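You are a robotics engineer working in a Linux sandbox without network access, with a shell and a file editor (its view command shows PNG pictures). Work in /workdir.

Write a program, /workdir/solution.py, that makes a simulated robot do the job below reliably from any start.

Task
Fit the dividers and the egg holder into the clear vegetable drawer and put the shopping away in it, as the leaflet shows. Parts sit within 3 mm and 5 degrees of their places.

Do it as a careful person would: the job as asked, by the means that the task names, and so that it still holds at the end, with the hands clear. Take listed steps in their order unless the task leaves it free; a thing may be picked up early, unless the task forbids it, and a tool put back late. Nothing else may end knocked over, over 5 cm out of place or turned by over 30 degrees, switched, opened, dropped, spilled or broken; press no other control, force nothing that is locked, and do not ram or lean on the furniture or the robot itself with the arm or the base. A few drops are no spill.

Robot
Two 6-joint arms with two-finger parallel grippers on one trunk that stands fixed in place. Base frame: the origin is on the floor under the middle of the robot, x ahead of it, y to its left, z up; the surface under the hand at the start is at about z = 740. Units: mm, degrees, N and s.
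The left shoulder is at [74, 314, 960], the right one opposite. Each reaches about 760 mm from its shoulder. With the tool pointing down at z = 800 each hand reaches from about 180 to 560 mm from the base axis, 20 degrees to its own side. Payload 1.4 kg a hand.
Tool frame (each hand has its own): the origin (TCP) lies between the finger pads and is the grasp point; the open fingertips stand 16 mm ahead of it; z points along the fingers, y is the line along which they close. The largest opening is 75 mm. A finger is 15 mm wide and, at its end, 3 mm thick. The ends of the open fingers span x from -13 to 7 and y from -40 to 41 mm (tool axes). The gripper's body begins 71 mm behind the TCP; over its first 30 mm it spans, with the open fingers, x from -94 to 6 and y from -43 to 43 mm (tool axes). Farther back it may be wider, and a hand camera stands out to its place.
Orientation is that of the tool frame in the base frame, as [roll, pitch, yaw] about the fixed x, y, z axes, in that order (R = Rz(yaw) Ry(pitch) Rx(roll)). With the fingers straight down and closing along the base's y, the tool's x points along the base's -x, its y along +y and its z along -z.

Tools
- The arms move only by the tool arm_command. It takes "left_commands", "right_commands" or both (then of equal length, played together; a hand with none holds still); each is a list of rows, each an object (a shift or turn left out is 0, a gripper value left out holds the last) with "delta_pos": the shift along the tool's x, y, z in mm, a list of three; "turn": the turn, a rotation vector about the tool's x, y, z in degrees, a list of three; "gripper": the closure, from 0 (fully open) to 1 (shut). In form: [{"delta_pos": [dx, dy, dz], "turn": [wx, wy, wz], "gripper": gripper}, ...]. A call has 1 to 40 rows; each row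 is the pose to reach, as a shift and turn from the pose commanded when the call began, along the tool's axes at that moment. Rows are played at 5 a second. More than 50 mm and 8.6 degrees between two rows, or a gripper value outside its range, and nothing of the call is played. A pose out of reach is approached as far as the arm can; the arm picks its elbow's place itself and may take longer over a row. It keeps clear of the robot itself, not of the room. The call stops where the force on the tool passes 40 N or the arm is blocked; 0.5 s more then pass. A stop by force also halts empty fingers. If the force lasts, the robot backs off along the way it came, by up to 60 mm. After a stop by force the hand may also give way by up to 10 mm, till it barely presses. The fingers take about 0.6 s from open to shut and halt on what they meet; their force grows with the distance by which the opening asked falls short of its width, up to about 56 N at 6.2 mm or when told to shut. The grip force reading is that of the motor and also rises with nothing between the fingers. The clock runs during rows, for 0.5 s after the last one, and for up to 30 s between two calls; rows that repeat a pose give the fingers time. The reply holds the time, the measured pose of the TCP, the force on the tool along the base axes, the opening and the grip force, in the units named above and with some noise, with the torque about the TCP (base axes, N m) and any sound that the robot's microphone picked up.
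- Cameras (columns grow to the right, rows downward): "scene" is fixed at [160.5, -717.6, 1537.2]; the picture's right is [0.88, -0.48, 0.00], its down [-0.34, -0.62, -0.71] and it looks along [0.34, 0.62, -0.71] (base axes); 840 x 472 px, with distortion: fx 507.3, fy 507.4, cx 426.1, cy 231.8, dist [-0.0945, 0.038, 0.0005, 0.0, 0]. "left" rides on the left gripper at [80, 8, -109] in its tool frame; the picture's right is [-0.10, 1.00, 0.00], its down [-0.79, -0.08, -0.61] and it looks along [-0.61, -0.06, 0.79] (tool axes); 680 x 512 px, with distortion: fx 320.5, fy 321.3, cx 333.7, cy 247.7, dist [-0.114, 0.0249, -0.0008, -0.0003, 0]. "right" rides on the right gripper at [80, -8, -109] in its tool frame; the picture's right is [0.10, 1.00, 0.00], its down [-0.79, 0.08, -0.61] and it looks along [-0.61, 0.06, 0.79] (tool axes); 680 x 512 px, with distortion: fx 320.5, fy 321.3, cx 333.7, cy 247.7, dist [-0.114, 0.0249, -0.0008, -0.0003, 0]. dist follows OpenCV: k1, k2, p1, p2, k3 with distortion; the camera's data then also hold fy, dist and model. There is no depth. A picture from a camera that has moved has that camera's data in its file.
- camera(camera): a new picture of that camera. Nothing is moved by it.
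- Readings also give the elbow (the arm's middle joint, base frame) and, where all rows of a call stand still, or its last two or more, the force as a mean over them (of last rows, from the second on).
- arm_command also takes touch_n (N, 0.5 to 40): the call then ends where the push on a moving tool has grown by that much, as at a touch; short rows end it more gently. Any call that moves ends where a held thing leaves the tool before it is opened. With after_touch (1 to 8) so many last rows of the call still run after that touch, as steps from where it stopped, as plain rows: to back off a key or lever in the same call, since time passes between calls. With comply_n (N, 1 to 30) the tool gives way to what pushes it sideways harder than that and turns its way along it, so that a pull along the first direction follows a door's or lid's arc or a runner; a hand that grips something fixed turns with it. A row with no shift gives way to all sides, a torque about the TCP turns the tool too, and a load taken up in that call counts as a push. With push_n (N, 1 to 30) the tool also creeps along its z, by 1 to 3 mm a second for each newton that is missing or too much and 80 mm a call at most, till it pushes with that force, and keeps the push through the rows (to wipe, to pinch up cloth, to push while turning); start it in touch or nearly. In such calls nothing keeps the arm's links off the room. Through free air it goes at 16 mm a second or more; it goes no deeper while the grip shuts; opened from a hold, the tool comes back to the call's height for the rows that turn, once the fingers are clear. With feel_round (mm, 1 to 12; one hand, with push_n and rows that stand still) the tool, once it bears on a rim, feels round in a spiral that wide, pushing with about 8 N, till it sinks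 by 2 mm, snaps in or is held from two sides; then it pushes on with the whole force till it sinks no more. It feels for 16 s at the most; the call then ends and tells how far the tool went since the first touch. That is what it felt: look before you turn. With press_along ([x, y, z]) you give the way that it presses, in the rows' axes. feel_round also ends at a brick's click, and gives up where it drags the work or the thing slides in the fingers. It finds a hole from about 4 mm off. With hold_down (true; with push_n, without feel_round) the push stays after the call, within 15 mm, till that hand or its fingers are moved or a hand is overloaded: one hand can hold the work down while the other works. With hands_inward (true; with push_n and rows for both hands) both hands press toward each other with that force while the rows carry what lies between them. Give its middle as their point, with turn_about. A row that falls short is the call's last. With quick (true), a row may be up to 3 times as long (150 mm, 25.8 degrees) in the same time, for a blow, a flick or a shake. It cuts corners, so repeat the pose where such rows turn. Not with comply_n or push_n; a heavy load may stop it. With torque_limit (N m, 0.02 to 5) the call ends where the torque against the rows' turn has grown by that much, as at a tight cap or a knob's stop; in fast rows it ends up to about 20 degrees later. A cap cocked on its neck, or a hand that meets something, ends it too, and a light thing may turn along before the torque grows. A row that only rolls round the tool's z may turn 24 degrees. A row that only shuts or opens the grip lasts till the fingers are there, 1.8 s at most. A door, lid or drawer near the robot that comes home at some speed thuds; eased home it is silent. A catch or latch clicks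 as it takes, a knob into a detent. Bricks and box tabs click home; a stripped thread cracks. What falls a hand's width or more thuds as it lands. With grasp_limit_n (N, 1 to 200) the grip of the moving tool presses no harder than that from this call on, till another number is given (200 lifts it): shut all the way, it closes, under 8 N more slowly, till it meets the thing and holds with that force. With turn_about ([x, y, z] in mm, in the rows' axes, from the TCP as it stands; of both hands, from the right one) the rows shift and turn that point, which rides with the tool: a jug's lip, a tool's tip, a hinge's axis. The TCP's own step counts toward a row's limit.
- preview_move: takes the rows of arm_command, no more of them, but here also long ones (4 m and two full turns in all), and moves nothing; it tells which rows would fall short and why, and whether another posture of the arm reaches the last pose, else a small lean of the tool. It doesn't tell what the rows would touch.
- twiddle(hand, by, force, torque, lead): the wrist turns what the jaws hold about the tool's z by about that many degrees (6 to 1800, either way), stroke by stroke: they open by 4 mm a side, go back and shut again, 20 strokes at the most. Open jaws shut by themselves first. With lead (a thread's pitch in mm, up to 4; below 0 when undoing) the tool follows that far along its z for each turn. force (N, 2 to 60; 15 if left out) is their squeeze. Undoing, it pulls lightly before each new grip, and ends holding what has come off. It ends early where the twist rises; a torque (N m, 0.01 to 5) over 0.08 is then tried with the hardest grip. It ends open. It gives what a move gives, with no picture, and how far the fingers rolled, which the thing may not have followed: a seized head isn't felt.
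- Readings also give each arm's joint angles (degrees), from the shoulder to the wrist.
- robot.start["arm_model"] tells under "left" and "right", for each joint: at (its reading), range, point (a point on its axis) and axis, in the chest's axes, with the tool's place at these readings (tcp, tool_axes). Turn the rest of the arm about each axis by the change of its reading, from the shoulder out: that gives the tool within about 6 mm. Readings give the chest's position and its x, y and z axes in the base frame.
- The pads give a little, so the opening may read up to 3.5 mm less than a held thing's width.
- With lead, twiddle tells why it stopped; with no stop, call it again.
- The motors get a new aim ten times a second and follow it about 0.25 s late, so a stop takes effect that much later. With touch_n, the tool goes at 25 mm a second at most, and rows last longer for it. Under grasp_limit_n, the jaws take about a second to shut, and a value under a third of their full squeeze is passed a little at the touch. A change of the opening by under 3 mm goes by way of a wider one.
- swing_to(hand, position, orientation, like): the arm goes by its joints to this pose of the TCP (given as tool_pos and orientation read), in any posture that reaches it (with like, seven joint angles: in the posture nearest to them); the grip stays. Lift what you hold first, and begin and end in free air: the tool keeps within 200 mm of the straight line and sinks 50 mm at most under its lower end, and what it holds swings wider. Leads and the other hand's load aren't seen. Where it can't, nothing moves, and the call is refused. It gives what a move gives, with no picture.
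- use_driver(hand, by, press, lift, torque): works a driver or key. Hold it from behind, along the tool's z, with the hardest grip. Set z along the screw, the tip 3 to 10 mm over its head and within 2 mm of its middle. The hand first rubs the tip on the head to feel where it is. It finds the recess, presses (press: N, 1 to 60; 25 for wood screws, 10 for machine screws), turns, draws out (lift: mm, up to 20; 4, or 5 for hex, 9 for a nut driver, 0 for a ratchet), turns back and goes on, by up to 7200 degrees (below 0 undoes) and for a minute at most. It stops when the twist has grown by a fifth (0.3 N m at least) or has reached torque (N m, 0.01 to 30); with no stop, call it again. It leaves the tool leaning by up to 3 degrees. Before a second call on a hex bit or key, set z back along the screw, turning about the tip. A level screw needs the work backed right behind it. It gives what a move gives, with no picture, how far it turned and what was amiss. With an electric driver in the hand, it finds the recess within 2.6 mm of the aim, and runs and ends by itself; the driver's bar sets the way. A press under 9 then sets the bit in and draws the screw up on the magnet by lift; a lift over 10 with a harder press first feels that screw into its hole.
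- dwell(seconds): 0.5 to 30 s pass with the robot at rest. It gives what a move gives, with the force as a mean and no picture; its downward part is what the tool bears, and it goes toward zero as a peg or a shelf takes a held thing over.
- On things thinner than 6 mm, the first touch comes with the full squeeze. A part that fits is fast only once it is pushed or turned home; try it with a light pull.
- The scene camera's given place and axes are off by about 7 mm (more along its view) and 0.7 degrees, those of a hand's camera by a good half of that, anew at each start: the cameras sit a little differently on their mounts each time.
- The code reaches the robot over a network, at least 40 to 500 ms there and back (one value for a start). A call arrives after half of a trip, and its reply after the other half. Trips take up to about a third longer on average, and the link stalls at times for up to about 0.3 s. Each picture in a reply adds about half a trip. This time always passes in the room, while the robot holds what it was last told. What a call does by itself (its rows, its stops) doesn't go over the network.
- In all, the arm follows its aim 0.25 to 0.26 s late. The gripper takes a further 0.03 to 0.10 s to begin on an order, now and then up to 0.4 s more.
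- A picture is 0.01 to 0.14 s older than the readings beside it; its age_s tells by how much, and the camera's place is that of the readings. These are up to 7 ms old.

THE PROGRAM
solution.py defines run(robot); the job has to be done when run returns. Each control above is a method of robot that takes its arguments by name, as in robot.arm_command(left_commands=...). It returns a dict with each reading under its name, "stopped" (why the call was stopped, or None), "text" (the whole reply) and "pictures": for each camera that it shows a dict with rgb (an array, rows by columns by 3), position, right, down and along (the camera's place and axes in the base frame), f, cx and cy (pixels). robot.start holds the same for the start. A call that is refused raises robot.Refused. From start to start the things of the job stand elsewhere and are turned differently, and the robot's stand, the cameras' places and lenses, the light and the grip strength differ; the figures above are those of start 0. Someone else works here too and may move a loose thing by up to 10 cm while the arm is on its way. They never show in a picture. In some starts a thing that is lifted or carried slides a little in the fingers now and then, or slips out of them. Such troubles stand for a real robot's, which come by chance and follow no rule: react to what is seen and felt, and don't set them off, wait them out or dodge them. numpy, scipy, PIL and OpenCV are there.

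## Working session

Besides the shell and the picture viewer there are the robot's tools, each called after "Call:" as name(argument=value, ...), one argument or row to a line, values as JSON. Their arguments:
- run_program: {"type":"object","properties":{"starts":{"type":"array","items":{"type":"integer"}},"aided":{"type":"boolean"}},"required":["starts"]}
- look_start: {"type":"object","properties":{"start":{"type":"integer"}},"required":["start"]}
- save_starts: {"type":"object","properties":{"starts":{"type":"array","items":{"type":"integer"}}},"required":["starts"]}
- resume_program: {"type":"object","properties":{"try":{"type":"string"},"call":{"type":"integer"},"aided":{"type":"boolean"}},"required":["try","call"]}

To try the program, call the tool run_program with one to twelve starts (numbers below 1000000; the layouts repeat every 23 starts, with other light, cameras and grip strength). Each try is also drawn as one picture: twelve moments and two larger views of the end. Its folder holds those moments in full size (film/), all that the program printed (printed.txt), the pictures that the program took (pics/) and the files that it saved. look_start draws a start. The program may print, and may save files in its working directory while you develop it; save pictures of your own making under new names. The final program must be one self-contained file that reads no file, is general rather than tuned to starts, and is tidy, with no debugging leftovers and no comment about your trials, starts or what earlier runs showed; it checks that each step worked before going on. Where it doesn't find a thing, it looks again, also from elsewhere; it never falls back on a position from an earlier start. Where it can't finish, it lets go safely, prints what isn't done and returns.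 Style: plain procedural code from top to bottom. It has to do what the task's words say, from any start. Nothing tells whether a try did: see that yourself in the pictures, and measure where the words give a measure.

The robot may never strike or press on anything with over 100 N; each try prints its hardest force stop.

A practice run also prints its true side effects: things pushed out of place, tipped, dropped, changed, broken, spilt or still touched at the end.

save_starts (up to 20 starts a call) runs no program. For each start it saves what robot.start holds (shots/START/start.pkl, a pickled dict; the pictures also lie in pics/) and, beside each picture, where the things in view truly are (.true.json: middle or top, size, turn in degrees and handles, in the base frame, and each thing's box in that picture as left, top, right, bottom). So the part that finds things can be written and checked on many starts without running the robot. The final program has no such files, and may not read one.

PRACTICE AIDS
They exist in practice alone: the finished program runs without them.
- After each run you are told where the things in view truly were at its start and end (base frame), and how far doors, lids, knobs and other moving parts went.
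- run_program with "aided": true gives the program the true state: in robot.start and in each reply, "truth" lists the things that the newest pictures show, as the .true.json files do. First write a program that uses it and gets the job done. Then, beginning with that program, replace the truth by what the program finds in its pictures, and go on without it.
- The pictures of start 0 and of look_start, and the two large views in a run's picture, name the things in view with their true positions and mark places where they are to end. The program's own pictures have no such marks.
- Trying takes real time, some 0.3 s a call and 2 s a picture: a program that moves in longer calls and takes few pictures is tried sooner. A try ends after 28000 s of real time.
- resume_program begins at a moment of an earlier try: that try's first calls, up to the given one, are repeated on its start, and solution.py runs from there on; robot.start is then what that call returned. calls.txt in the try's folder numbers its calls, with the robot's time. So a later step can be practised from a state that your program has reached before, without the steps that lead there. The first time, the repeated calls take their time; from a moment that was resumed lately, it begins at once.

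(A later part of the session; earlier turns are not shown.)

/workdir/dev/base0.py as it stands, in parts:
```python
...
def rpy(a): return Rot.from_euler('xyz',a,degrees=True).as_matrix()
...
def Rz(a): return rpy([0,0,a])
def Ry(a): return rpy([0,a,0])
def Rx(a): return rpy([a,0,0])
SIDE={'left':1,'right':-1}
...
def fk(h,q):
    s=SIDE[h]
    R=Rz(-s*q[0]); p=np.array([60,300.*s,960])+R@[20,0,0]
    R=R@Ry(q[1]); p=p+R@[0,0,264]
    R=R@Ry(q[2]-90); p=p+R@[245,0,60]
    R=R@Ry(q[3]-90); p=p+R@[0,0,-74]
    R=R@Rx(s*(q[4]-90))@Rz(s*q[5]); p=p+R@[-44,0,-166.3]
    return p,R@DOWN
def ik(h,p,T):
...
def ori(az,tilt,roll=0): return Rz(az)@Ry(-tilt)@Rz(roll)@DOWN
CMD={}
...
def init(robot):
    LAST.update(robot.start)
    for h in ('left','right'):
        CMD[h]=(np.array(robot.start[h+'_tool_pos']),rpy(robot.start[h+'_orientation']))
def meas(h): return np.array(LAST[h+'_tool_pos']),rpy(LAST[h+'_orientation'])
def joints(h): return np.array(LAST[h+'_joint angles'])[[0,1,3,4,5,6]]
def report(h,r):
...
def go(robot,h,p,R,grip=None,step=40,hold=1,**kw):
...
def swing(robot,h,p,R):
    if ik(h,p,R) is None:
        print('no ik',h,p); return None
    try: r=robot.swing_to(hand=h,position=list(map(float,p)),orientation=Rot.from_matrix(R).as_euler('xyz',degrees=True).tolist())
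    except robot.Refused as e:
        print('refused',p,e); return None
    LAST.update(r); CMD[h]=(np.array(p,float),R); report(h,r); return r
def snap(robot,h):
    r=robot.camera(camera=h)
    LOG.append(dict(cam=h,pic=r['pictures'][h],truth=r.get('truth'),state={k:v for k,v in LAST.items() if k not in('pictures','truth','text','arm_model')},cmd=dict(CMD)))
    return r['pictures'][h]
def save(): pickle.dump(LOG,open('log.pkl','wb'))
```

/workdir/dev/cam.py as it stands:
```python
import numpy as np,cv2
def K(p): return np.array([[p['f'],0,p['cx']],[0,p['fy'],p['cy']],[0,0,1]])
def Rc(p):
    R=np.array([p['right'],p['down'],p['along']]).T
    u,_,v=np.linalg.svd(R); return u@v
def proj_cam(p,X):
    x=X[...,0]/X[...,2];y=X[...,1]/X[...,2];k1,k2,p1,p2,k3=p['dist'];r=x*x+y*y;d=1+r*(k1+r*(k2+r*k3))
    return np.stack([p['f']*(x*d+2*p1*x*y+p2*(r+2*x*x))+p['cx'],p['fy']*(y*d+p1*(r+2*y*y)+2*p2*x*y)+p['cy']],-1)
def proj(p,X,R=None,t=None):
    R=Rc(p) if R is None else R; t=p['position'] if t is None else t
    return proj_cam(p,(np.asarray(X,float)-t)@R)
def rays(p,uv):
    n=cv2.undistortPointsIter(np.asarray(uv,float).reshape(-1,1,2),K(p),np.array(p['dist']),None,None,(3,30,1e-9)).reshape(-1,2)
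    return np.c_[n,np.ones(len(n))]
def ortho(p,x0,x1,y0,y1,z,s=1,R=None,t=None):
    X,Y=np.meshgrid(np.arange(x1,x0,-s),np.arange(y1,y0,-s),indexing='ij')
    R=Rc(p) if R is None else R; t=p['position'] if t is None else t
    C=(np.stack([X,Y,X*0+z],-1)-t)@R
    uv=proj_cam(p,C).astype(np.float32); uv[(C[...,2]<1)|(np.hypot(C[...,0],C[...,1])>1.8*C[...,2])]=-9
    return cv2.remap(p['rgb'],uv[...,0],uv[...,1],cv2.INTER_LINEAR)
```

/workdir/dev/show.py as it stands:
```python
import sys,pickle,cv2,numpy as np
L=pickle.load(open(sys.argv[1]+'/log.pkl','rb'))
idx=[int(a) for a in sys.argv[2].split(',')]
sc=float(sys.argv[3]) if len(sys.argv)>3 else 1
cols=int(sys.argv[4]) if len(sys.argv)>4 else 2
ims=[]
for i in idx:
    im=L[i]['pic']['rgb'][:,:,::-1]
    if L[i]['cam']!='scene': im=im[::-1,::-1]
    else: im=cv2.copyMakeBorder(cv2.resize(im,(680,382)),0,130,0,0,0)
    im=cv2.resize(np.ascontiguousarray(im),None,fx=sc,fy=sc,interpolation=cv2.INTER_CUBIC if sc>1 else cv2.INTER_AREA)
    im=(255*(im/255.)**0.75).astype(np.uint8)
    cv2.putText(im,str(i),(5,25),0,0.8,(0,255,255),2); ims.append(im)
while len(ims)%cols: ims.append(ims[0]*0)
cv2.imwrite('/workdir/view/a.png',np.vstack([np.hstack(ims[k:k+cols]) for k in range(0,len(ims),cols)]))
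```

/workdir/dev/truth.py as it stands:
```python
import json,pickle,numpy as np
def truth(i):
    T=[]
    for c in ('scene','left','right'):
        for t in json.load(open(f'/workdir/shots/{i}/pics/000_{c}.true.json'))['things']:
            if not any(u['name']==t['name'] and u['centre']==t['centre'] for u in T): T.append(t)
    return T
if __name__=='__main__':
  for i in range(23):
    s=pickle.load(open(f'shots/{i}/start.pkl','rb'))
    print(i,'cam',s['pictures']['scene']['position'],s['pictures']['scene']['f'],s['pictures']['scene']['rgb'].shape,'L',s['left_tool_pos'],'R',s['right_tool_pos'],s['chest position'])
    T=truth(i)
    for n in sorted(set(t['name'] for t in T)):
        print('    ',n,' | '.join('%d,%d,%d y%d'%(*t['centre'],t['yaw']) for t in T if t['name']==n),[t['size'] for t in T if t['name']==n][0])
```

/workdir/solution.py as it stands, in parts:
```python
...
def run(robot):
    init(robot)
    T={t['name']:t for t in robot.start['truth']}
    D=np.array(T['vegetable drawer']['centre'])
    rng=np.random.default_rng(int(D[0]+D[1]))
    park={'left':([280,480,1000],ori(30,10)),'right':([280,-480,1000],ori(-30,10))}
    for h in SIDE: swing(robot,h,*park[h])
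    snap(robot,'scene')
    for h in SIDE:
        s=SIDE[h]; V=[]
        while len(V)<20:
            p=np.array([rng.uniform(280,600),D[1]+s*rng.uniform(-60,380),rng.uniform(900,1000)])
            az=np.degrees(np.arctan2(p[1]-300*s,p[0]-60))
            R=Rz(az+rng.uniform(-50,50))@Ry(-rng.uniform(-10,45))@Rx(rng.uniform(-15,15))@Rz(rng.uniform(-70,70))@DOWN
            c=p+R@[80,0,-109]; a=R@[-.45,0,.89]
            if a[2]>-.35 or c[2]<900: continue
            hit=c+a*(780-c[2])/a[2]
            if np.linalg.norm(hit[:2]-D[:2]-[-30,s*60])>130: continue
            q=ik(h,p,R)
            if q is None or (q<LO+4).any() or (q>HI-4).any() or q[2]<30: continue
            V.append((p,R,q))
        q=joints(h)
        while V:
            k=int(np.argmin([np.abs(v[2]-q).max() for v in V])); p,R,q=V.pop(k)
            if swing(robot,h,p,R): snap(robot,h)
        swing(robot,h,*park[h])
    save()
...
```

```bash
cd /workdir; cat > dev/fit0.py <<'E'
import sys; sys.path.insert(0,'/workdir/dev')
from cam import *; from base0 import *; import pickle
from truth import truth
from scipy.ndimage import map_coordinates
def revolve(prof,n=32):
    a=np.arange(n)*2*np.pi/n
    return np.array([[r*np.cos(t),r*np.sin(t),z] for r,z in prof for t in a])
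def boxv(s,c=(0,0,0)): return np.array([[x,y,z] for x in(-.5,.5) for y in(-.5,.5) for z in(-.5,.5)])*s+c
t=np.linspace(0.05,np.pi-0.05,17)
EGG=revolve([(21.5*np.sin(a)*(1+0.1*np.cos(a)),-27.5*np.cos(a)) for a in t])
MAND=revolve([(26.2*np.sin(a)**.85,-20*np.sign(np.cos(a))*abs(np.cos(a))**.85) for a in t])
def shape(t):
    n=t['name']
    if n=='brown egg': return EGG
    if n=='mandarin': return MAND
    if n=='vegetable drawer': return boxv([380,240,85],[0,6,0.5])
    if n=='long divider': return boxv([370,4,70])
    if 'divider' in n: return boxv(t['size'])
    if n=='egg holder': return boxv([106,142,22],[0,0,-14])
def world(T): return [(t['name'],shape(t)@Rz(t['yaw']).T+t['centre']) for t in T if shape(t) is not None]
def contour(p,R,c,V,step=7):
    C=(V-c)@R
    if C[:,2].min()<20: 
        if len(V)>8: return None
    d=V.mean(0)-c; d/=np.linalg.norm(d); u=np.cross(d,[0.3,.2,1]);u/=np.linalg.norm(u);B=np.array([u,np.cross(d,u),d]).T
    Q=(V-c)@B
    if Q[:,2].min()<5: return None
    h=cv2.convexHull((Q[:,:2]/Q[:,2:]*1000).astype(np.float32),returnPoints=False).ravel()
    P=V[h]; N=np.roll(P,-1,0); L=np.linalg.norm(N-P,axis=1); cum=np.r_[0,np.cumsum(L)]
    s=np.arange(1,cum[-1],step if len(V)==8 else 5); k=np.searchsorted(cum,s)-1
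    X=P[k]+(N-P)[k]*((s-cum[k])/L[k])[:,None]; Tn=(N-P)[k]/L[k,None]
    return X,Tn,B,(Q[:,:2]/Q[:,2:]*1000)[h].astype(np.float32)
def samples(p,R,c,W,mask):
    cs=[contour(p,R,c,V) for _,V in W]; out=[]
    for i,ct in enumerate(cs):
        if ct is None: continue
        X,Tn=ct[:2]; ok=np.ones(len(X),bool)
        for j,o in enumerate(cs):
            if j==i or o is None: continue
            Q=(X-c)@o[2]; q=Q[:,:2]/np.maximum(Q[:,2:],1e-3)*1000
            e=np.roll(o[3],-1,0)-o[3]; e/=np.linalg.norm(e,axis=1,keepdims=True)+1e-9
            cr=e[None,:,0]*(q[:,None,1]-o[3][None,:,1])-e[None,:,1]*(q[:,None,0]-o[3][None,:,0])
            ins=(cr>-8).all(1)|(cr<8).all(1)
            ok&=~(ins&(np.linalg.norm(W[j][1].mean(0)-c)<np.linalg.norm(W[i][1].mean(0)-c)))
        C=(X-c)@R; ok&=np.hypot(C[:,0],C[:,1])<1.7*C[:,2]
        out.append((X[ok],Tn[ok],np.full(ok.sum(),i)))
    X,Tn,I=map(np.concatenate,zip(*out))
    uv=proj(p,X,R,c); H,Wd=mask.shape
    ok=(uv[:,0]>3)&(uv[:,1]>3)&(uv[:,0]<Wd-4)&(uv[:,1]<H-4)
    ok[ok]=~mask[uv[ok,1].astype(int),uv[ok,0].astype(int)]
    X,Tn,I,uv=X[ok],Tn[ok],I[ok],uv[ok]
    d=proj(p,X+Tn*.5,R,c)-uv; d/=np.linalg.norm(d,axis=1,keepdims=True)
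    return X,uv,np.c_[d[:,1],-d[:,0]],I
def feat(p):
    l=np.log(cv2.GaussianBlur(p['rgb'].astype(np.float32),(0,0),0.8)+8)
    return np.stack([l.mean(2)*.6,(l[...,0]-l[...,2])*1.2,(l[...,1]-l[...,0]/2-l[...,2]/2)*2],-1)
def search(F,uv,n,rad):
    s=np.arange(-rad-1,rad+1.01,.5); t=np.c_[-n[:,1],n[:,0]]; pr=0
    for o in(-2,0,2):
        P=(uv[:,None]+o*t[:,None]+s[None,:,None]*n[:,None]).astype(np.float32)
        pr=pr+cv2.remap(F,P[...,0],P[...,1],cv2.INTER_LINEAR,borderMode=1)/3
    g=np.linalg.norm(pr[:,4:]-pr[:,:-4],axis=2); s=s[2:-2]
    k=np.argmax(g*np.exp(-.5*(s/rad)**2),1); k=np.clip(k,1,len(s)-2); i=np.arange(len(k))
    a,b,c=g[i,k-1],g[i,k],g[i,k+1]
    return s[k]+.5*np.clip((a-c)/(2*(a-2*b+c)-1e-9),-1,1),b
def fitpose(p,W,mask,R,c,rads=(12,8,6,4,3,3,2,2)):
    F=feat(p)
    for rad in rads:
        X,uv,n,I=samples(p,R,c,W,mask); off,g=search(F,uv,n,rad)
        J=np.zeros((len(X),6))
        for k in range(6):
            d=np.zeros(6);d[k]=.01
            J[:,k]=((proj(p,X,Rot.from_rotvec(d[3:],degrees=True).as_matrix()@R,c+d[:3])-uv)*n).sum(1)/.01
        d=np.zeros(6)
        for it in range(5):
            r=off-J@d; w=(g>.04)/(1+(r/(rad/4))**2)
            d=np.linalg.solve(J.T@(J*w[:,None])+np.diag([.05]*3+[1]*3),J.T@(w*off))
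        R=Rot.from_rotvec(d[3:],degrees=True).as_matrix()@R; c=c+d[:3]
    r=off-J@d
    return R,c,((abs(r)<1)&(g>.04)).mean(),len(r),J.T@(J*w[:,None]),(uv+n*off[:,None],r)
def coarse(p,W,mask,R,c,piv):
    F=feat(p); F=cv2.GaussianBlur(F,(0,0),1.5)
    gx=cv2.Sobel(F,-1,1,0)/8; gy=cv2.Sobel(F,-1,0,1)/8
    G=np.stack([np.minimum(np.linalg.norm(gx*np.cos(a)+gy*np.sin(a),axis=2),.04) for a in np.arange(8)*np.pi/8])
    G=np.stack([cv2.GaussianBlur(np.maximum(G[k]-G[(k+4)%8],0)*~mask,(0,0),2.5) for k in range(8)])
    X,uv,n,I=samples(p,R,c,W,mask&False); b=np.round(np.arctan2(n[:,1],n[:,0])/(np.pi/8)).astype(int)%8
    best=[]
    g=np.arange(-8,8.1,1.)
    ws=np.array([[x,y,z] for x in g for y in g for z in g]); ws=ws[np.linalg.norm(ws,axis=1)<9]
    Rs=Rot.from_rotvec(ws,degrees=True).as_matrix()
    sc=[]
    for M in Rs:
        u=proj(p,X,M@R,piv+M@(c-piv)).round().astype(int)
        sc.append(G[b,u[:,1].clip(0,511),u[:,0].clip(0,679)].sum())
    M=Rs[np.argmax(sc)]
    return M@R,piv+M@(c-piv)
if __name__=='__main__':
  for st in (0,3,7):
    L=pickle.load(open(f'runs/006_start{st}/log.pkl','rb')); W=world(truth(st)); out=[]
    for h in SIDE:
        E=[e for e in L if e['cam']==h]
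        A=np.array([cv2.GaussianBlur(e['pic']['rgb'].astype(np.float32),(0,0),1) for e in E]); ch=A[...,0]-A[...,2]
        mask=(np.sort(A.max(3),0)[-2]<105)&(ch.max(0)<22)
        mask=cv2.dilate(cv2.morphologyEx(mask.astype(np.uint8),cv2.MORPH_OPEN,np.ones((3,3))),np.ones((9,9)))>0
        for e in E:
            p=e['pic']; tp=np.array(e['state'][h+'_tool_pos']); TR=rpy(e['state'][h+'_orientation'])
            R,c=coarse(p,W,mask,Rc(p),p['position'],tp)
            R,c,q,n,H,_=fitpose(p,W,mask,R,c)
            M=R@Rc(p).T; dt=c+M@(tp-p['position'])-tp; w=Rot.from_matrix(M).as_rotvec(degrees=True)
            qq=np.array(e['state'][h+'_joint angles'])[[0,1,3,4,5,6]]
            out.append(dict(h=h,R=R,c=c,q=qq,H=H,good=q,n=n,R0=Rc(p),c0=p['position'],tp=tp,TR=TR,cmd=e['cmd'][h],i=[id(x) for x in L].index(id(e))))
            if st==0: print(h[0],qq.round(),'dt',dt,'w',w,'wtool',TR.T@w,round(q,2),n)
    pickle.dump(out,open(f'/workdir/dev/poses{st}.pkl','wb'))
E
time python3 dev/fit0.py
```

```text
l [ -2.  -7. 127.  40.  59. -28.] dt [-2.4 -3.9 -2.6] w [ 1.5 -2.8 -4. ] wtool [-0.  -0.3  5.1] 0.78 499
l [ 12.  11. 108.  55.  81. -65.] dt [-1.9 -3.2 -2.5] w [ 0.4 -0.9 -4.8] wtool [-0.   0.   4.9] 0.77 406
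l [ 37.   2. 121.  40. 100. -68.] dt [-2.5 -1.2 -7.5] w [ 2.  -0.9 -4.8] wtool [-0.7  0.4  5.2] 0.87 406
l [ 38.  -0. 124.  30.  94. -66.] dt [-1.7 -1.1 -7. ] w [ 2.  -1.5 -4.6] wtool [-0.5  0.1  5.2] 0.75 402
l [ 13.  25.  87.  47.  79. -15.] dt [-3.5 -4.4 -5. ] w [ 1.7 -2.1 -4.8] wtool [-0.4 -0.6  5.5] 0.63 341
l [22. 27. 77. 70. 85. -6.] dt [-3.3 -5.4 -2.6] w [ 0.7 -0.9 -5.1] wtool [-0.3 -0.1  5.2] 0.84 485
l [ 44.  23.  74.  79.  99. -10.] dt [-3.5 -2.3 -5.8] w [ 0.9  0.1 -5.3] wtool [-0.3 -0.1  5.4] 0.8 451
l [ 29.  13. 104.  57.  99.  13.] dt [-3.  -2.8 -3.2] w [ 0.7  0.  -5.5] wtool [ 0.1 -0.5  5.6] 0.81 671
l [ 20.   0. 100.  62.  99.  22.] dt [-3.5 -2.7 -3.2] w [ 1.6 -0.2 -5.5] wtool [ 0.3 -0.5  5.7] 0.81 746
l [ 23.  11. 107.  55.  92.  41.] dt [-2.3 -1.5 -3.3] w [ 0.9 -0.5 -5.3] wtool [-0.  -0.5  5.4] 0.78 626
l [ 34.  15. 104.  45.  96.  44.] dt [-2.1 -2.5 -3.3] w [ 1.6 -0.5 -5.1] wtool [-0.1 -0.2  5.3] 0.69 641
l [40. 22. 93. 48. 97. 57.] dt [-1.4 -2.3 -4.1] w [ 1.8 -0.9 -5. ] wtool [-0.2 -0.4  5.3] 0.65 591
l [ 38.  12. 100.  62.  98.  58.] dt [-2.5 -3.8 -4.9] w [ 1.1 -0.4 -5.3] wtool [ 0.  -0.7  5.4] 0.75 661
l [ 30.   5. 118.  39. 112.  67.] dt [-1.4 -2.7 -3. ] w [ 2.5  0.8 -5. ] wtool [ 0.2 -0.2  5.6] 0.82 355
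l [ 39.  -0. 125.  30.  99.  39.] dt [-1.2 -1.1 -3.4] w [ 2.4 -1.1 -4.7] wtool [-0.1 -0.4  5.4] 0.77 577
l [ 44.   9. 107.  54. 116.  -7.] dt [-2.1  0.  -4.3] w [ 2.2  0.7 -4.9] wtool [-0.3 -0.3  5.4] 0.73 542
l [  9.  28.  72.  75.  96. -44.] dt [-1.9 -2.  -3.5] w [ 0.2  0.3 -5.1] wtool [ 0.  -0.4  5.1] 0.76 559
l [  5.  29.  72.  61.  84. -54.] dt [-0.6 -4.1 -2.5] w [ 1.3 -0.2 -5.2] wtool [0.5 0.  5.4] 0.72 563
l [ 30.  40.  66.  66.  89. -43.] dt [ 1.6 -2.6  0.1] w [ 0.2  1.2 -5.7] wtool [1.8 0.1 5.5] 0.57 286
l [14. 34. 68. 78. 92. 36.] dt [-3.9 -4.1 -4.5] w [ 0.2 -0.6 -5.5] wtool [ 0.1 -0.8  5.5] 0.82 432
r [ 12.  15.  93.  62.  78. -61.] dt [-9.4  1.6 -2.2] w [ 0.5 -1.8 -1.1] wtool [ 1.8 -0.9  0.7] 0.78 528
r [ 17.  -1. 113.  49.  63. -42.] dt [-8.3  1.3  2.1] w [ 0.3 -0.9 -0.9] wtool [ 1.  -0.7  0.3] 0.78 573
r [ 29.  20.  99.  47.  75. -20.] dt [-7.1  3.4  1.2] w [ 0.5 -0.9 -1.1] wtool [ 0.7 -1.1  0.8] 0.8 435
r [ 28.  29.  82.  63.  93. -30.] dt [-8.8  4.8 -4.4] w [ 0.8 -1.7 -0.8] wtool [ 1.1 -1.6  0.8] 0.82 462
r [ 24.  18.  83.  66.  88. -22.] dt [-6.5  5.9 -0.1] w [ 0.6 -1.3 -0.7] wtool [ 0.7 -1.3  0.7] 0.86 638
r [ 47.  35.  62.  61. 106. -37.] dt [-10.6   4.6  -5.4] w [ 1.1 -0.8 -0.5] wtool [ 0.7 -0.9  0.9] 0.79 536
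r [ 54.  29.  90.  56. 104. -68.] dt [-9.  -3.5 -4.9] w [ 0.8 -1.2 -1.2] wtool [1.2 0.2 1.4] 0.79 382
r [ 25.  35.  67.  53.  84. -93.] dt [-6.2 -4.4 -2.2] w [ 0.6 -0.7 -1.1] wtool [1.  0.3 1. ] 0.78 410
r [ 34.  40.  60.  80.  96. -75.] dt [-12.2  -0.5  -6.2] w [ 0.4 -2.8 -1.1] wtool [2.6 0.6 1.4] 0.67 416
r [ 28. -10. 127.  32.  92. -12.] dt [-6.8  6.8  1.1] w [ 0.8 -1.2 -0.6] wtool [ 0.4 -1.3  0.7] 0.77 617
r [ 48.  19.  86.  68. 108.  24.] dt [-6.1  8.9 -3.8] w [ 1.  -1.5 -1. ] wtool [-0.  -1.4  1.4] 0.75 686
r [ 53.  42.  56.  74. 102.   5.] dt [-7.8  5.8 -4.5] w [ 0.9 -1.1 -1.1] wtool [ 0.4 -1.1  1.3] 0.78 505
r [33. 46. 47. 78. 96. 20.] dt [-3.5  6.5 -1.6] w [ 0.5 -1.4 -1.2] wtool [ 0.1 -1.4  1.3] 0.87 501
r [27. 56. 36. 68. 81. 22.] dt [-3.3  6.9  0.2] w [ 0.5 -1.1 -0.9] wtool [-0.1 -1.4  0.6] 0.88 352
r [21. 30. 69. 74. 59.  7.] dt [-6.6  7.7  1.9] w [ 0.  -1.3 -0.9] wtool [ 0.4 -1.5  0. ] 0.87 648
r [ 48.  18.  85.  54. 104.  59.] dt [-2.6  9.3  0.2] w [ 0.8 -1.1 -0.8] wtool [-0.7 -1.1  0.9] 0.78 598
r [18. 24. 77. 75. 76. 64.] dt [4.2 6.1 3.2] w [-0.1 -1.1 -0.9] wtool [-0.8 -1.   0.6] 0.83 377
r [ 47.  33.  71.  63. 108.  98.] dt [0.3 6.5 2.1] w [ 0.9 -1.1 -0.6] wtool [-1.2 -0.2  0.9] 0.72 397
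r [ 45.   5. 118.  34. 104.  65.] dt [-1.   8.7  1.5] w [ 0.9 -1.3 -0.7] wtool [-1.  -1.1  0.9] 0.85 420
r [ 37.  -6. 131.  15.  82.  62.] dt [-2.2  7.6  5. ] w [ 0.6 -1.1 -0.5] wtool [-0.9 -1.   0.1] 0.77 483
real	0m49.035s
user	0m47.708s
sys	0m1.467s
```

```bash
cd /workdir; cat > dev/reg.py <<'E'
import sys; sys.path.insert(0,'/workdir/dev')
from base0 import *
from scipy.optimize import least_squares
np.set_printoptions(precision=2)
def chain(h,q):
    s=SIDE[h]; P=[];A=[]
    p=np.array([60,300.*s,960]);P.append(p);A.append(np.array([0,0,-s]))
    R=Rz(-s*q[0]); p=p+R@[20,0,0];P.append(p);A.append(R[:,1])
    R=R@Ry(q[1]); p=p+R@[0,0,264];P.append(p);A.append(R[:,1])
    R=R@Ry(q[2]-90); p=p+R@[245,0,60];P.append(p);A.append(R[:,1])
    R=R@Ry(q[3]-90); p=p+R@[0,0,-74];P.append(p);A.append(s*R[:,0])
    R=R@Rx(s*(q[4]-90));P.append(p);A.append(s*R[:,2])
    R=R@Rz(s*q[5]); t=p+R@[-44,0,-166.3]
    return np.array(P),np.array(A),t,R
def torque(h,q):
    P,A,t,R=chain(h,q)
    M=[(1,1.2,(P[1]+P[2])/2),(2,1.0,(P[2]+P[3])/2),(3,.45,(P[3]+P[4])/2),(4,.4,P[4]+R@[0,0,-10]),(5,.6,P[4]+R@[0,0,-70])]
    return np.array([sum(np.cross(c-P[j],[0,0,-9.81e-3*m])@A[j] for k,m,c in M if k>=j) for j in range(6)])
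def model(e,x,use):
    h=e['h'];q=ik(h,e['tp'],e['TR']);tq=torque(h,q)
    lag=ik(h,*e['cmd'])-q
    dq=x['off']+x['sag']*tq+x['bl']*np.tanh(tq/.1)+x['lag']*np.tanh(lag/.2)+x['gain']*(q-[25,20,90,55,90,0])/57
    p,R=fk(h,q+dq); p0,R0=fk(h,q)
    ct=R0.T@(e['c0']-p0)+x['mt']; Rt=Rot.from_rotvec(x['mr'],degrees=True).as_matrix()@R0.T@e['R0']
    B=Rot.from_rotvec(x['br'],degrees=True).as_matrix(); b=np.array([60,300*SIDE[h],960])
    return B@R@Rt,B@(p+R@ct-b)+b+x['bt']
SZ=dict(off=(6,3),sag=(6,.5),bl=(6,.5),lag=(6,.3),gain=(6,.5),mt=(3,4),mr=(3,.5),bt=(3,3),br=(3,.5))
for use in (['off','mt','mr'],['off','mt','mr','sag'],['off','mt','mr','sag','bt'],['off','mt','mr','sag','bt','bl'],['off','mt','mr','sag','bt','lag'],['off','mt','mr','sag','bt','gain']):
  print(use)
  for st in(0,3,7):
    D=pickle.load(open(f'/workdir/dev/poses{st}.pkl','rb'))
    for h in SIDE:
        E=[e for e in D if e['h']==h and e['good']>.68]
        def un(v):
            x={k:np.zeros(n) for k,(n,s) in SZ.items()};i=0
            for k in use: n,s=SZ[k];x[k]=v[i:i+n]*s;i+=n
            return x
        def err(v):
            x=un(v);o=[]
            for e in E:
                R,c=model(e,x,use); o.append(np.r_[e['c']-c,Rot.from_matrix(e['R']@R.T).as_rotvec(degrees=True)])
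            return np.array(o)
        Ws=[np.linalg.cholesky(np.linalg.inv(np.linalg.inv(e['H']/12)+np.diag([.3]*3+[.05]*3)**2)).T for e in E]
        f=lambda v:np.r_[np.concatenate([W@r for W,r in zip(Ws,err(v))]),v]
        r=least_squares(f,np.zeros(sum(SZ[k][0] for k in use)),loss='soft_l1',max_nfev=12)
        x=un(r.x); print(' ',st,h[0],len(E),'cost %.0f'%r.cost,'mad',np.median(abs(err(r.x)),0)*1.48,*( [(k,x[k].round(2).tolist()) for k in use] if len(use)==5 else [x[use[-1]]]))
E
time python3 dev/reg.py
```

```text
['off', 'mt', 'mr']
  0 l 17 cost 68 mad [1.41 1.62 1.14 0.19 0.24 0.26] [ 0.04 -0.35  0.2 ]
  0 r 19 cost 128 mad [2.99 2.02 3.85 0.11 0.6  0.22] [ 0.08 -0.35 -0.08]
  3 l 18 cost 218 mad [1.23 1.3  2.01 0.51 0.38 0.16] [ 0.13 -0.16 -0.02]
  3 r 16 cost 151 mad [1.31 3.09 3.36 0.16 0.18 0.18] [-0.38  0.27 -0.06]
  7 l 18 cost 89 mad [1.98 1.46 1.63 0.16 0.47 0.17] [-0.36 -0.24 -0.18]
  7 r 18 cost 125 mad [3.53 1.95 3.47 0.21 0.52 0.16] [-0.23 -0.37 -0.11]
['off', 'mt', 'mr', 'sag']
  0 l 17 cost 66 mad [1.44 1.38 1.4  0.16 0.25 0.26] [ 0.    0.02 -0.1   0.42  0.11  0.  ]
  0 r 19 cost 102 mad [2.58 2.04 3.29 0.13 0.55 0.19] [ 0.    0.08 -0.1   0.23  0.67  0.  ]
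  3 l 18 cost 150 mad [0.99 2.46 2.1  0.29 0.3  0.17] [-0.   -0.    0.18  2.38 -0.67  0.  ]
  3 r 16 cost 110 mad [0.86 2.07 2.84 0.15 0.46 0.22] [ 0.   -0.09 -0.4   1.56 -0.32  0.  ]
  7 l 18 cost 65 mad [1.23 1.   1.17 0.13 0.35 0.17] [0.   0.11 0.2  0.19 0.78 0.  ]
  7 r 18 cost 85 mad [2.26 1.76 2.95 0.14 0.58 0.13] [ 0.    0.16  0.32 -0.6   0.56  0.  ]
['off', 'mt', 'mr', 'sag', 'bt']
  0 l 17 cost 61 mad [1.38 1.79 1.35 0.17 0.19 0.23] ('off', [0.2, -0.6, 1.14, 0.34, 0.12, -4.98]) ('mt', [2.1, -4.01, 1.65]) ('mr', [0.06, -0.34, 0.2]) ('sag', [-0.0, 0.04, -0.23, 0.38, -0.05, -0.0]) ('bt', [0.89, -2.68, -3.4])
  0 r 19 cost 92 mad [1.04 1.02 2.69 0.15 0.23 0.28] ('off', [-0.16, -0.24, 0.65, -1.45, 0.15, 0.72]) ('mt', [1.89, 6.36, -0.88]) ('mr', [0.06, -0.23, -0.07]) ('sag', [-0.0, 0.04, -0.09, 0.3, 0.22, -0.0]) ('bt', [-5.61, 0.28, -0.41])
  3 l 18 cost 111 mad [1.27 1.46 1.15 0.35 0.43 0.18] ('off', [0.51, -2.0, -0.04, 4.21, 1.86, 2.2]) ('mt', [0.49, -2.43, 0.37]) ('mr', [-0.03, -0.22, 0.04]) ('sag', [0.0, 0.16, -0.13, 1.84, 0.09, -0.0]) ('bt', [15.89, -1.31, -6.83])
  3 r 16 cost 63 mad [0.69 0.83 0.6  0.1  0.15 0.2 ] ('off', [0.62, -0.59, 1.77, 2.91, 1.87, -0.58]) ('mt', [3.1, 1.0, 0.8]) ('mr', [-0.36, 0.05, -0.08]) ('sag', [0.0, 0.04, -0.41, 0.9, 0.26, -0.0]) ('bt', [12.43, 2.08, -5.34])
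  7 l 18 cost 55 mad [1.01 0.73 1.24 0.06 0.24 0.19] ('off', [1.29, -0.71, -0.76, -2.06, 2.85, 3.15]) ('mt', [2.0, 4.06, -3.96]) ('mr', [-0.44, -0.11, -0.17]) ('sag', [0.0, 0.04, 0.21, 0.33, 0.44, -0.0]) ('bt', [-4.85, 3.11, 0.62])
  7 r 18 cost 73 mad [2.96 0.88 1.34 0.12 0.41 0.15] ('off', [0.57, -0.89, 0.52, -2.23, 2.28, -2.77]) ('mt', [6.15, 1.55, -6.1]) ('mr', [-0.35, -0.21, -0.13]) ('sag', [-0.0, 0.08, -0.1, 0.01, 0.16, 0.0]) ('bt', [-6.28, 5.99, 0.2])
['off', 'mt', 'mr', 'sag', 'bt', 'bl']
  0 l 17 cost 61 mad [1.33 1.7  1.35 0.18 0.19 0.24] [-0.   -0.02  0.03  0.04 -0.02  0.  ]
  0 r 19 cost 92 mad [1.13 0.98 2.78 0.15 0.27 0.27] [ 0.   -0.01  0.02  0.07  0.08  0.  ]
  3 l 18 cost 111 mad [1.48 0.82 1.42 0.29 0.33 0.17] [ 0.   -0.01 -0.05  0.29 -0.06  0.  ]
  3 r 16 cost 60 mad [1.   0.83 0.65 0.1  0.13 0.18] [ 0.   -0.02  0.05  0.41  0.04  0.  ]
  7 l 18 cost 57 mad [0.81 0.64 1.17 0.1  0.2  0.2 ] [-0.   -0.02 -0.02  0.23  0.08  0.  ]
  7 r 18 cost 74 mad [3.08 1.08 1.46 0.12 0.36 0.14] [ 0.   -0.03  0.02 -0.    0.04  0.  ]
['off', 'mt', 'mr', 'sag', 'bt', 'lag']
  0 l 17 cost 45 mad [1.07 1.09 1.33 0.16 0.2  0.18] [-0.16 -0.04 -0.04 -0.02 -0.11 -0.08]
  0 r 19 cost 67 mad [1.71 0.99 2.38 0.17 0.26 0.15] [-0.19 -0.17 -0.1  -0.05 -0.11 -0.06]
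  3 l 18 cost 106 mad [1.15 1.13 1.3  0.31 0.38 0.13] [-0.08 -0.07 -0.04  0.02  0.07 -0.09]
  3 r 16 cost 53 mad [0.69 0.7  0.5  0.13 0.16 0.15] [-0.13 -0.01  0.   -0.02 -0.03 -0.04]
  7 l 18 cost 49 mad [1.32 0.75 0.95 0.1  0.2  0.11] [-0.11 -0.01 -0.03 -0.02 -0.14 -0.01]
  7 r 18 cost 74 mad [2.29 1.23 2.42 0.19 0.55 0.16] [-0.   -0.01  0.01  0.01 -0.1  -0.03]
['off', 'mt', 'mr', 'sag', 'bt', 'gain']
  0 l 17 cost 54 mad [1.1  1.7  1.46 0.2  0.15 0.15] [-0.19  0.01 -0.14 -0.18 -0.05 -0.2 ]
  0 r 19 cost 87 mad [1.3  0.93 2.09 0.16 0.22 0.22] [-0.14 -0.56  0.02 -0.43 -0.13 -0.15]
  3 l 18 cost 101 mad [1.45 1.34 1.38 0.26 0.4  0.11] [-0.38  0.08 -0.48  0.79 -0.07 -0.16]
  3 r 16 cost 60 mad [1.04 0.95 0.67 0.13 0.12 0.11] [-0.32  0.12 -0.08 -0.22 -0.09 -0.08]
  7 l 18 cost 49 mad [0.77 0.61 1.3  0.12 0.25 0.13] [ 0.49 -0.02 -0.05 -0.21 -0.03  0.03]
  7 r 18 cost 72 mad [2.9  1.28 1.96 0.13 0.44 0.11] [-0.27  0.03 -0.06 -0.16 -0.16  0.02]
real	2m4.664s
user	2m4.732s
sys	0m0.048s
```

```bash
cd /workdir; cat dev/base0.py > solution.py; cat >> solution.py <<'E'
def look(h,tgt,az,el,dist,ang=18):
    # camera at dist from tgt, line of sight with azimuth az, el below the level; ang = angle from tool z
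    R=ori(az,90-el-ang); d=Rz(az)@[np.cos(np.radians(el)),0,-np.sin(np.radians(el))]
    c=np.array(tgt)-d*dist
    return (h,c-R@[80,8*SIDE[h],-109],R)
def run(robot):
    init(robot)
    for v in VIEWS:
        if v[0]=='grip':
            go(robot,v[1],*CMD[v[1]],grip=v[2],hold=4)
        elif v[0]=='snap': snap(robot,v[1])
        elif v[0]=='move': swing(robot,*v[1:])
        elif swing(robot,*v): snap(robot,v[0])
    save()
PL=('move','left',[280,480,1000],ori(30,10));PR=('move','right',[280,-480,1000],ori(-30,10))
VIEWS=[('move','right',[400,-100,950],ori(0,0)),('snap','right'),('grip','right',.33),('snap','right'),('grip','right',.66),('snap','right'),('grip','right',1),('snap','right'),
('move','left',[380,200,1000],ori(-60,40)),('left',[400,30,1020],ori(-90,65)),('grip','right',0),('snap','left'),('move','right',[400,-100,950],ori(-45,0)),('snap','left'),('move','right',[400,-100,950],ori(-85,0)),('snap','left'),('grip','right',1),('snap','left'),('grip','right',0),
('move','right',[400,-100,950],ori(0,0)),('move','left',[380,200,1000],ori(-60,40)),PL,
look('right',[645,6,800],20,35,170),look('right',[645,6,800],30,55,190),look('right',[570,-119,800],0,65,190),look('right',[570,-119,800],-60,55,190),
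look('right',[411,6,800],90,65,190),look('right',[355,-15,800],30,65,190),look('right',[355,-135,790],60,55,190),
look('right',[360,-239,760],0,60,220),look('right',[360,-239,760],70,45,220),look('right',[570,-420,770],0,40,190),look('right',[617,-324,760],-20,35,190),PR,
look('left',[570,255,800],50,55,190),look('left',[570,255,800],0,65,190),look('left',[570,-119,800],-70,35,300),look('left',[411,130,800],-90,65,190),look('left',[355,110,800],0,70,190),
look('left',[443,421,770],0,60,200),look('left',[443,421,770],70,40,190),look('left',[443,421,770],-60,45,190),look('left',[589,547,768],30,30,190),look('left',[570,380,768],0,45,220),look('left',[320,400,768],0,70,260),look('left',[320,400,768],70,50,260),PL]
E
sed -i 's/^    print(h,.cmd.,p,.err./    if 0: print(h,"cmd",p,"err"/' solution.py;python3 -c "
exec(open('solution.py').read())
for v in VIEWS:
    if v[0]=='move': v=v[1:]
    if v[0] in SIDE: print(v[:2],ik(*v))
"
```

```text
('right', [400, -100, 950]) [27.5 37.8 61.1 81.1 90.  27.5]
('left', [380, 200, 1000]) [  7.4  -4.4 108.5  48.9  59.3 -45.1]
('left', [400, 30, 1020]) [ 22.1  11.  100.   30.2  32.9 -46.2]
('right', [400, -100, 950]) [24.5 30.9 72.  77.1 90.  69.5]
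('right', [400, -100, 950]) [ 24.4  23.6  82.8  73.6  90.  109.4]
('right', [400, -100, 950]) [27.5 37.8 61.1 81.1 90.  27.5]
('left', [380, 200, 1000]) [  7.4  -4.4 108.5  48.9  59.3 -45.1]
('left', [280, 480, 1000]) [-38.8   3.1  95.9  71.1  88.5  -8.7]
('right', array([633.1,  10.2, 858.6])) None
('right', array([640.5,  12.6, 874.8])) None
('right', array([ 582.4, -111. ,  873.8])) None
('right', array([ 576.6, -114.5,  874.8])) None
('right', array([403. ,  18.4, 873.8])) [ 44.9  51.2  54.3  69.6  85.  -44.9]
('right', array([361.7,  -1.9, 873.8])) [43.9 40.  73.9 59.3 91.7 13.8]
('right', array([ 347.8, -131.5,  864.8])) [ 29.8  13.4 115.8  35.9  81.5 -29.1]
('right', array([ 350.9, -231. ,  860.5])) [ 13.   10.4 120.4  37.5  92.7  12.7]
('right', array([ 340.6, -269. ,  854.8])) [ -0.7   4.  130.2  36.3  64.6 -68.5]
('right', array([ 550.1, -412. ,  842.1])) [-14.3  38.   88.6  22.1  82.5 -12.2]
('right', array([ 595.2, -307.5,  830.1])) [  1.8  43.4  84.3  17.4 102.9  17.7]
('right', [280, -480, 1000]) [-38.8   3.1  95.9  71.1  88.5  -8.7]
('left', array([575.7, 249.4, 874.8])) [  6.2  61.6  34.4  74.3 104.1  55. ]
('left', array([582.4, 247. , 873.8])) None
('left', array([522.7, -12.5, 933.2])) [ 29.7  49.   49.5  51.7  67.1 -34.1]
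('left', array([403. , 117.6, 873.8])) [ 31.   30.3  89.6  56.5  84.  -58.8]
('left', array([373.8, 102. , 872.4])) [29.4 31.8 88.1 58.3 91.  29.3]
('left', array([443.9, 413. , 853.2])) [-16.1  31.3  92.9  44.3  86.7 -15.7]
('left', array([443.7, 399.5, 842.1])) [ -8.   24.4 108.6  30.7 117.9  57.9]
('left', array([429.3, 428.8, 843.5])) [-24.5  30.   97.8  49.4  63.1 -83.9]
('left', array([565.2, 524. , 835.5])) [-22.9  42.6  87.2   8.4  94.7   5.3]
('left', array([535.2, 372. , 862.8])) [-9.3 35.1 86.8 31.3 85.8 -8.3]
('left', array([314.8, 392. , 906.2])) [-17.4   9.4 111.1  57.6  89.4 -17.4]
('left', array([309.7, 348.3, 896.1])) [ -6.6  -6.  128.9  46.8 109.6  61.6]
('left', [280, 480, 1000]) [-38.8   3.1  95.9  71.1  88.5  -8.7]
```

```bash
cd /workdir; python3 - <<'E'
s=open('solution.py').read()
s=s.replace("look('right',[645,6,800],20,35,170),look('right',[645,6,800],30,55,190),look('right',[570,-119,800],0,65,190),look('right',[570,-119,800],-60,55,190)","look('right',[645,6,800],25,28,190,24),look('right',[645,6,800],10,35,230,12),look('right',[570,-119,800],0,55,190,12),look('right',[570,-119,800],-40,45,230,12)")
s=s.replace("look('left',[570,255,800],0,65,190)","look('left',[570,255,800],0,58,190,12)")
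s=s.replace("        elif swing(robot,*v): snap(robot,v[0])","""        else:
            h,p,R=v; up=np.array(p)+[0,0,max(0,900-p[2])]
            while ik(h,up,R) is None and up[2]>p[2]+5: up[2]-=5
            if swing(robot,h,up,R):
                go(robot,h,p,R); snap(robot,h); go(robot,h,up,R)""")
open('solution.py','w').write(s)
E
python3 -c "
exec(open('solution.py').read())
for v in VIEWS:
    if v[0]=='move': v=v[1:]
    if v[0] in SIDE and ik(*v) is None: print(v[:2],ik(*v))
"
```

```text
(no output)
```

Call:
run_program(
  starts=[0],
  aided=true,
)

```text
start 0: the program ran to its end; ended at 114 s after 119 calls; force stops 0; side effects: none; picture: runs/007_start0/film.png
truly, at the start (base frame, mm): vegetable drawer middle [522.0, 68.0, 782.0], turned -90.0 degrees; long divider middle [355.0, 47.0, 780.0], turned -89.0 degrees; cross divider middle [311.0, 181.0, 780.0], turned -89.0 degrees; cross divider middle [314.0, -89.0, 780.0], turned -89.0 degrees; short divider middle [313.0, 46.0, 780.0], turned -89.0 degrees; egg holder middle [443.0, 421.0, 765.0], turned 0.0 degrees; brown egg middle [546.0, 316.0, 779.0], turned -90.0 degrees; brown egg middle [545.0, 382.0, 779.0], turned -90.0 degrees; brown egg middle [589.0, 547.0, 768.0], turned 158.0 degrees; brown egg middle [708.0, 357.0, 768.0], turned 96.0 degrees; brown egg middle [717.0, 465.0, 768.0], turned -116.0 degrees; brown egg middle [511.0, 534.0, 768.0], turned -73.0 degrees; mandarin middle [682.0, -177.0, 760.0], turned -107.0 degrees; mandarin middle [713.0, -300.0, 760.0], turned -121.0 degrees; mandarin middle [571.0, -192.0, 760.0], turned 54.0 degrees; mandarin middle [617.0, -324.0, 760.0], turned 144.0 degrees
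truly, at the end (base frame, mm): vegetable drawer middle [522.0, 68.0, 782.0], turned -90.0 degrees; long divider middle [355.0, 47.0, 780.0], turned -89.0 degrees; cross divider middle [311.0, 181.0, 780.0], turned -89.0 degrees; cross divider middle [314.0, -89.0, 780.0], turned -89.0 degrees; egg holder middle [443.0, 421.0, 765.0], turned 0.0 degrees; brown egg middle [546.0, 316.0, 779.0], turned -90.0 degrees; brown egg middle [545.0, 382.0, 779.0], turned -90.0 degrees; brown egg middle [589.0, 547.0, 768.0], turned 158.0 degrees; brown egg middle [708.0, 357.0, 768.0], turned 96.0 degrees; brown egg middle [717.0, 465.0, 768.0], turned -116.0 degrees; brown egg middle [511.0, 534.0, 768.0], turned -73.0 degrees; mandarin middle [682.0, -177.0, 760.0], turned -107.0 degrees; mandarin middle [713.0, -300.0, 760.0], turned -121.0 degrees; mandarin middle [571.0, -192.0, 760.0], turned 54.0 degrees; mandarin middle [617.0, -324.0, 760.0], turned 144.0 degrees; small rice cake pack middle [360.0, -239.0, 758.0], turned 77.0 degrees
```

```bash
cd /workdir; cat runs/007_start0/printed.txt; python3 -c "
import pickle
L=pickle.load(open('runs/007_start0/log.pkl','rb'))
print([(i,e['cam'][0],e['state']['right_grip_width']) for i,e in enumerate(L)])
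print({t['name']:t['size'] for e in L for t in e['truth']})
print({t['name']:(t['centre'],t['yaw']) for e in L for t in e['truth']})"; python3 dev/show.py runs/007_start0 3,5,6,7,8,4
```

```text
[(0, 'r', 75.0), (1, 'r', 50.0), (2, 'r', 26.0), (3, 'r', 0.0), (4, 'l', 0.0), (5, 'l', 75.0), (6, 'l', 75.0), (7, 'l', 75.0), (8, 'l', 0.0), (9, 'r', 75.0), (10, 'r', 75.0), (11, 'r', 75.0), (12, 'r', 75.0), (13, 'r', 75.0), (14, 'r', 75.0), (15, 'r', 75.0), (16, 'r', 75.0), (17, 'r', 75.0), (18, 'r', 75.0), (19, 'r', 75.0), (20, 'l', 75.0), (21, 'l', 75.0), (22, 'l', 75.0), (23, 'l', 75.0), (24, 'l', 75.0), (25, 'l', 75.0), (26, 'l', 75.0), (27, 'l', 75.0), (28, 'l', 75.0), (29, 'l', 75.0), (30, 'l', 75.0), (31, 'l', 75.0)]
{'vegetable drawer': [380.0, 252.0, 85.0], 'long divider': [370.0, 16.0, 70.0], 'cross divider': [153.0, 4.0, 70.0], 'short divider': [69.0, 4.0, 70.0], 'egg holder': [106.0, 142.0, 50.0], 'brown egg': [43.0, 43.0, 55.0], 'mandarin': [53.0, 52.0, 40.0], 'small rice cake pack': [50.0, 123.0, 36.0]}
{'vegetable drawer': ([522.0, 68.0, 782.0], -90.0), 'long divider': ([355.0, 47.0, 780.0], -89.0), 'cross divider': ([314.0, -89.0, 780.0], -89.0), 'short divider': ([313.0, 46.0, 780.0], -89.0), 'egg holder': ([443.0, 421.0, 765.0], 0.0), 'brown egg': ([511.0, 534.0, 768.0], -73.0), 'mandarin': ([617.0, -324.0, 760.0], 144.0), 'small rice cake pack': ([360.0, -239.0, 758.0], 77.0)}
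```

View /workdir/view/a.png

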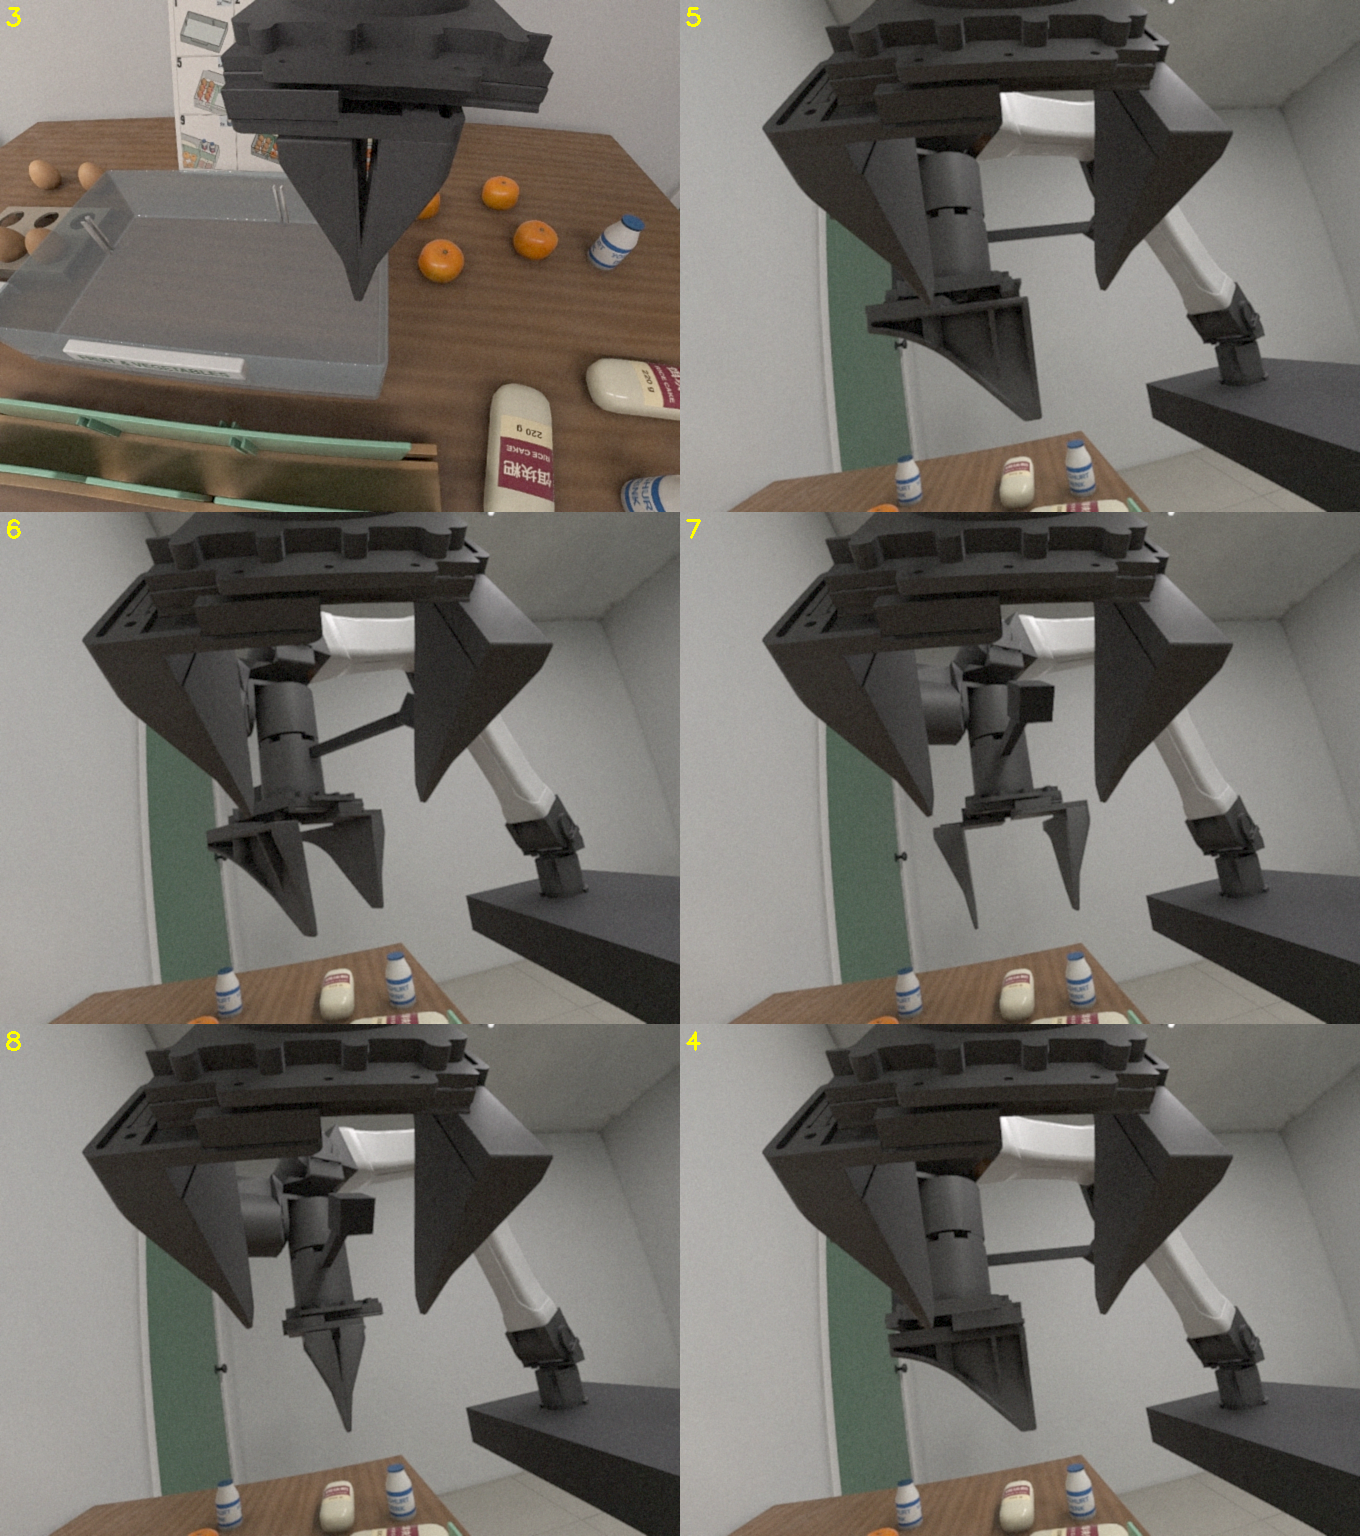

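```bash
cd /workdir; cat > /tmp/t.py <<'E'
import sys; sys.path.insert(0,'dev')
from cam import *; from base0 import *
L=pickle.load(open('runs/007_start0/log.pkl','rb'))
C={'left':([0.2,-0.6,1.14,0.34,0.12,-4.98],[2.1,-4.01,1.65],[0.06,-0.34,0.2],[0.89,-2.68,-3.4]),'right':([-0.16,-0.24,0.65,-1.45,0.15,0.72],[1.89,6.36,-0.88],[0.06,-0.23,-0.07],[-5.61,0.28,-0.41])}
def tool(e,h):
    q=np.array(e['state'][h+'_joint angles'])[[0,1,3,4,5,6]]; p,R=fk(h,q+C[h][0]); return p+C[h][3],R,fk(h,q)
def campose(e):
    h=e['cam'];p,R,(p0,R0)=tool(e,h)
    return R@Rot.from_rotvec(C[h][2],degrees=True).as_matrix()@R0.T@Rc(e['pic']),p+R@(R0.T@(e['pic']['position']-p0)+C[h][1])
def rect(i,ax,off,lo,hi):
    e=L[i];R,c=campose(e);p,T,_=tool(e,'right');s=4
    U,Z=np.meshgrid(np.arange(lo,hi,1/s),np.arange(-190,30,1/s))
    X=np.stack([U,U*0+off,Z] if ax==0 else [U*0+off,U,Z],-1)@T.T+p
    uv=proj(e['pic'],X,R,c).astype(np.float32)
    im=cv2.remap(e['pic']['rgb'],uv[...,0],uv[...,1],cv2.INTER_CUBIC); im=(255*(im/255.)**.6).astype(np.uint8)
    for u in range(lo,hi,10):
        for z in range(-190,30,10): cv2.circle(im,((u-lo)*s,(z+190)*s),1,(255,0,0) if u==0 or z==0 else (255,255,0),-1)
        if u%20==0: cv2.putText(im,str(u),((u-lo)*s-10,12),0,.4,(255,0,0))
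    for z in range(-180,30,20): cv2.putText(im,str(z),(0,(z+190)*s+4),0,.4,(255,0,0))
    return im
cv2.imwrite('view/a.png',np.hstack([rect(4,0,0,-120,110),rect(8,1,0,-50,50),rect(7,1,0,-70,70)])[:,:,::-1])
E
python3 /tmp/t.py; cp /tmp/t.py dev/rectgrip.py
```

```text
(no output)
```

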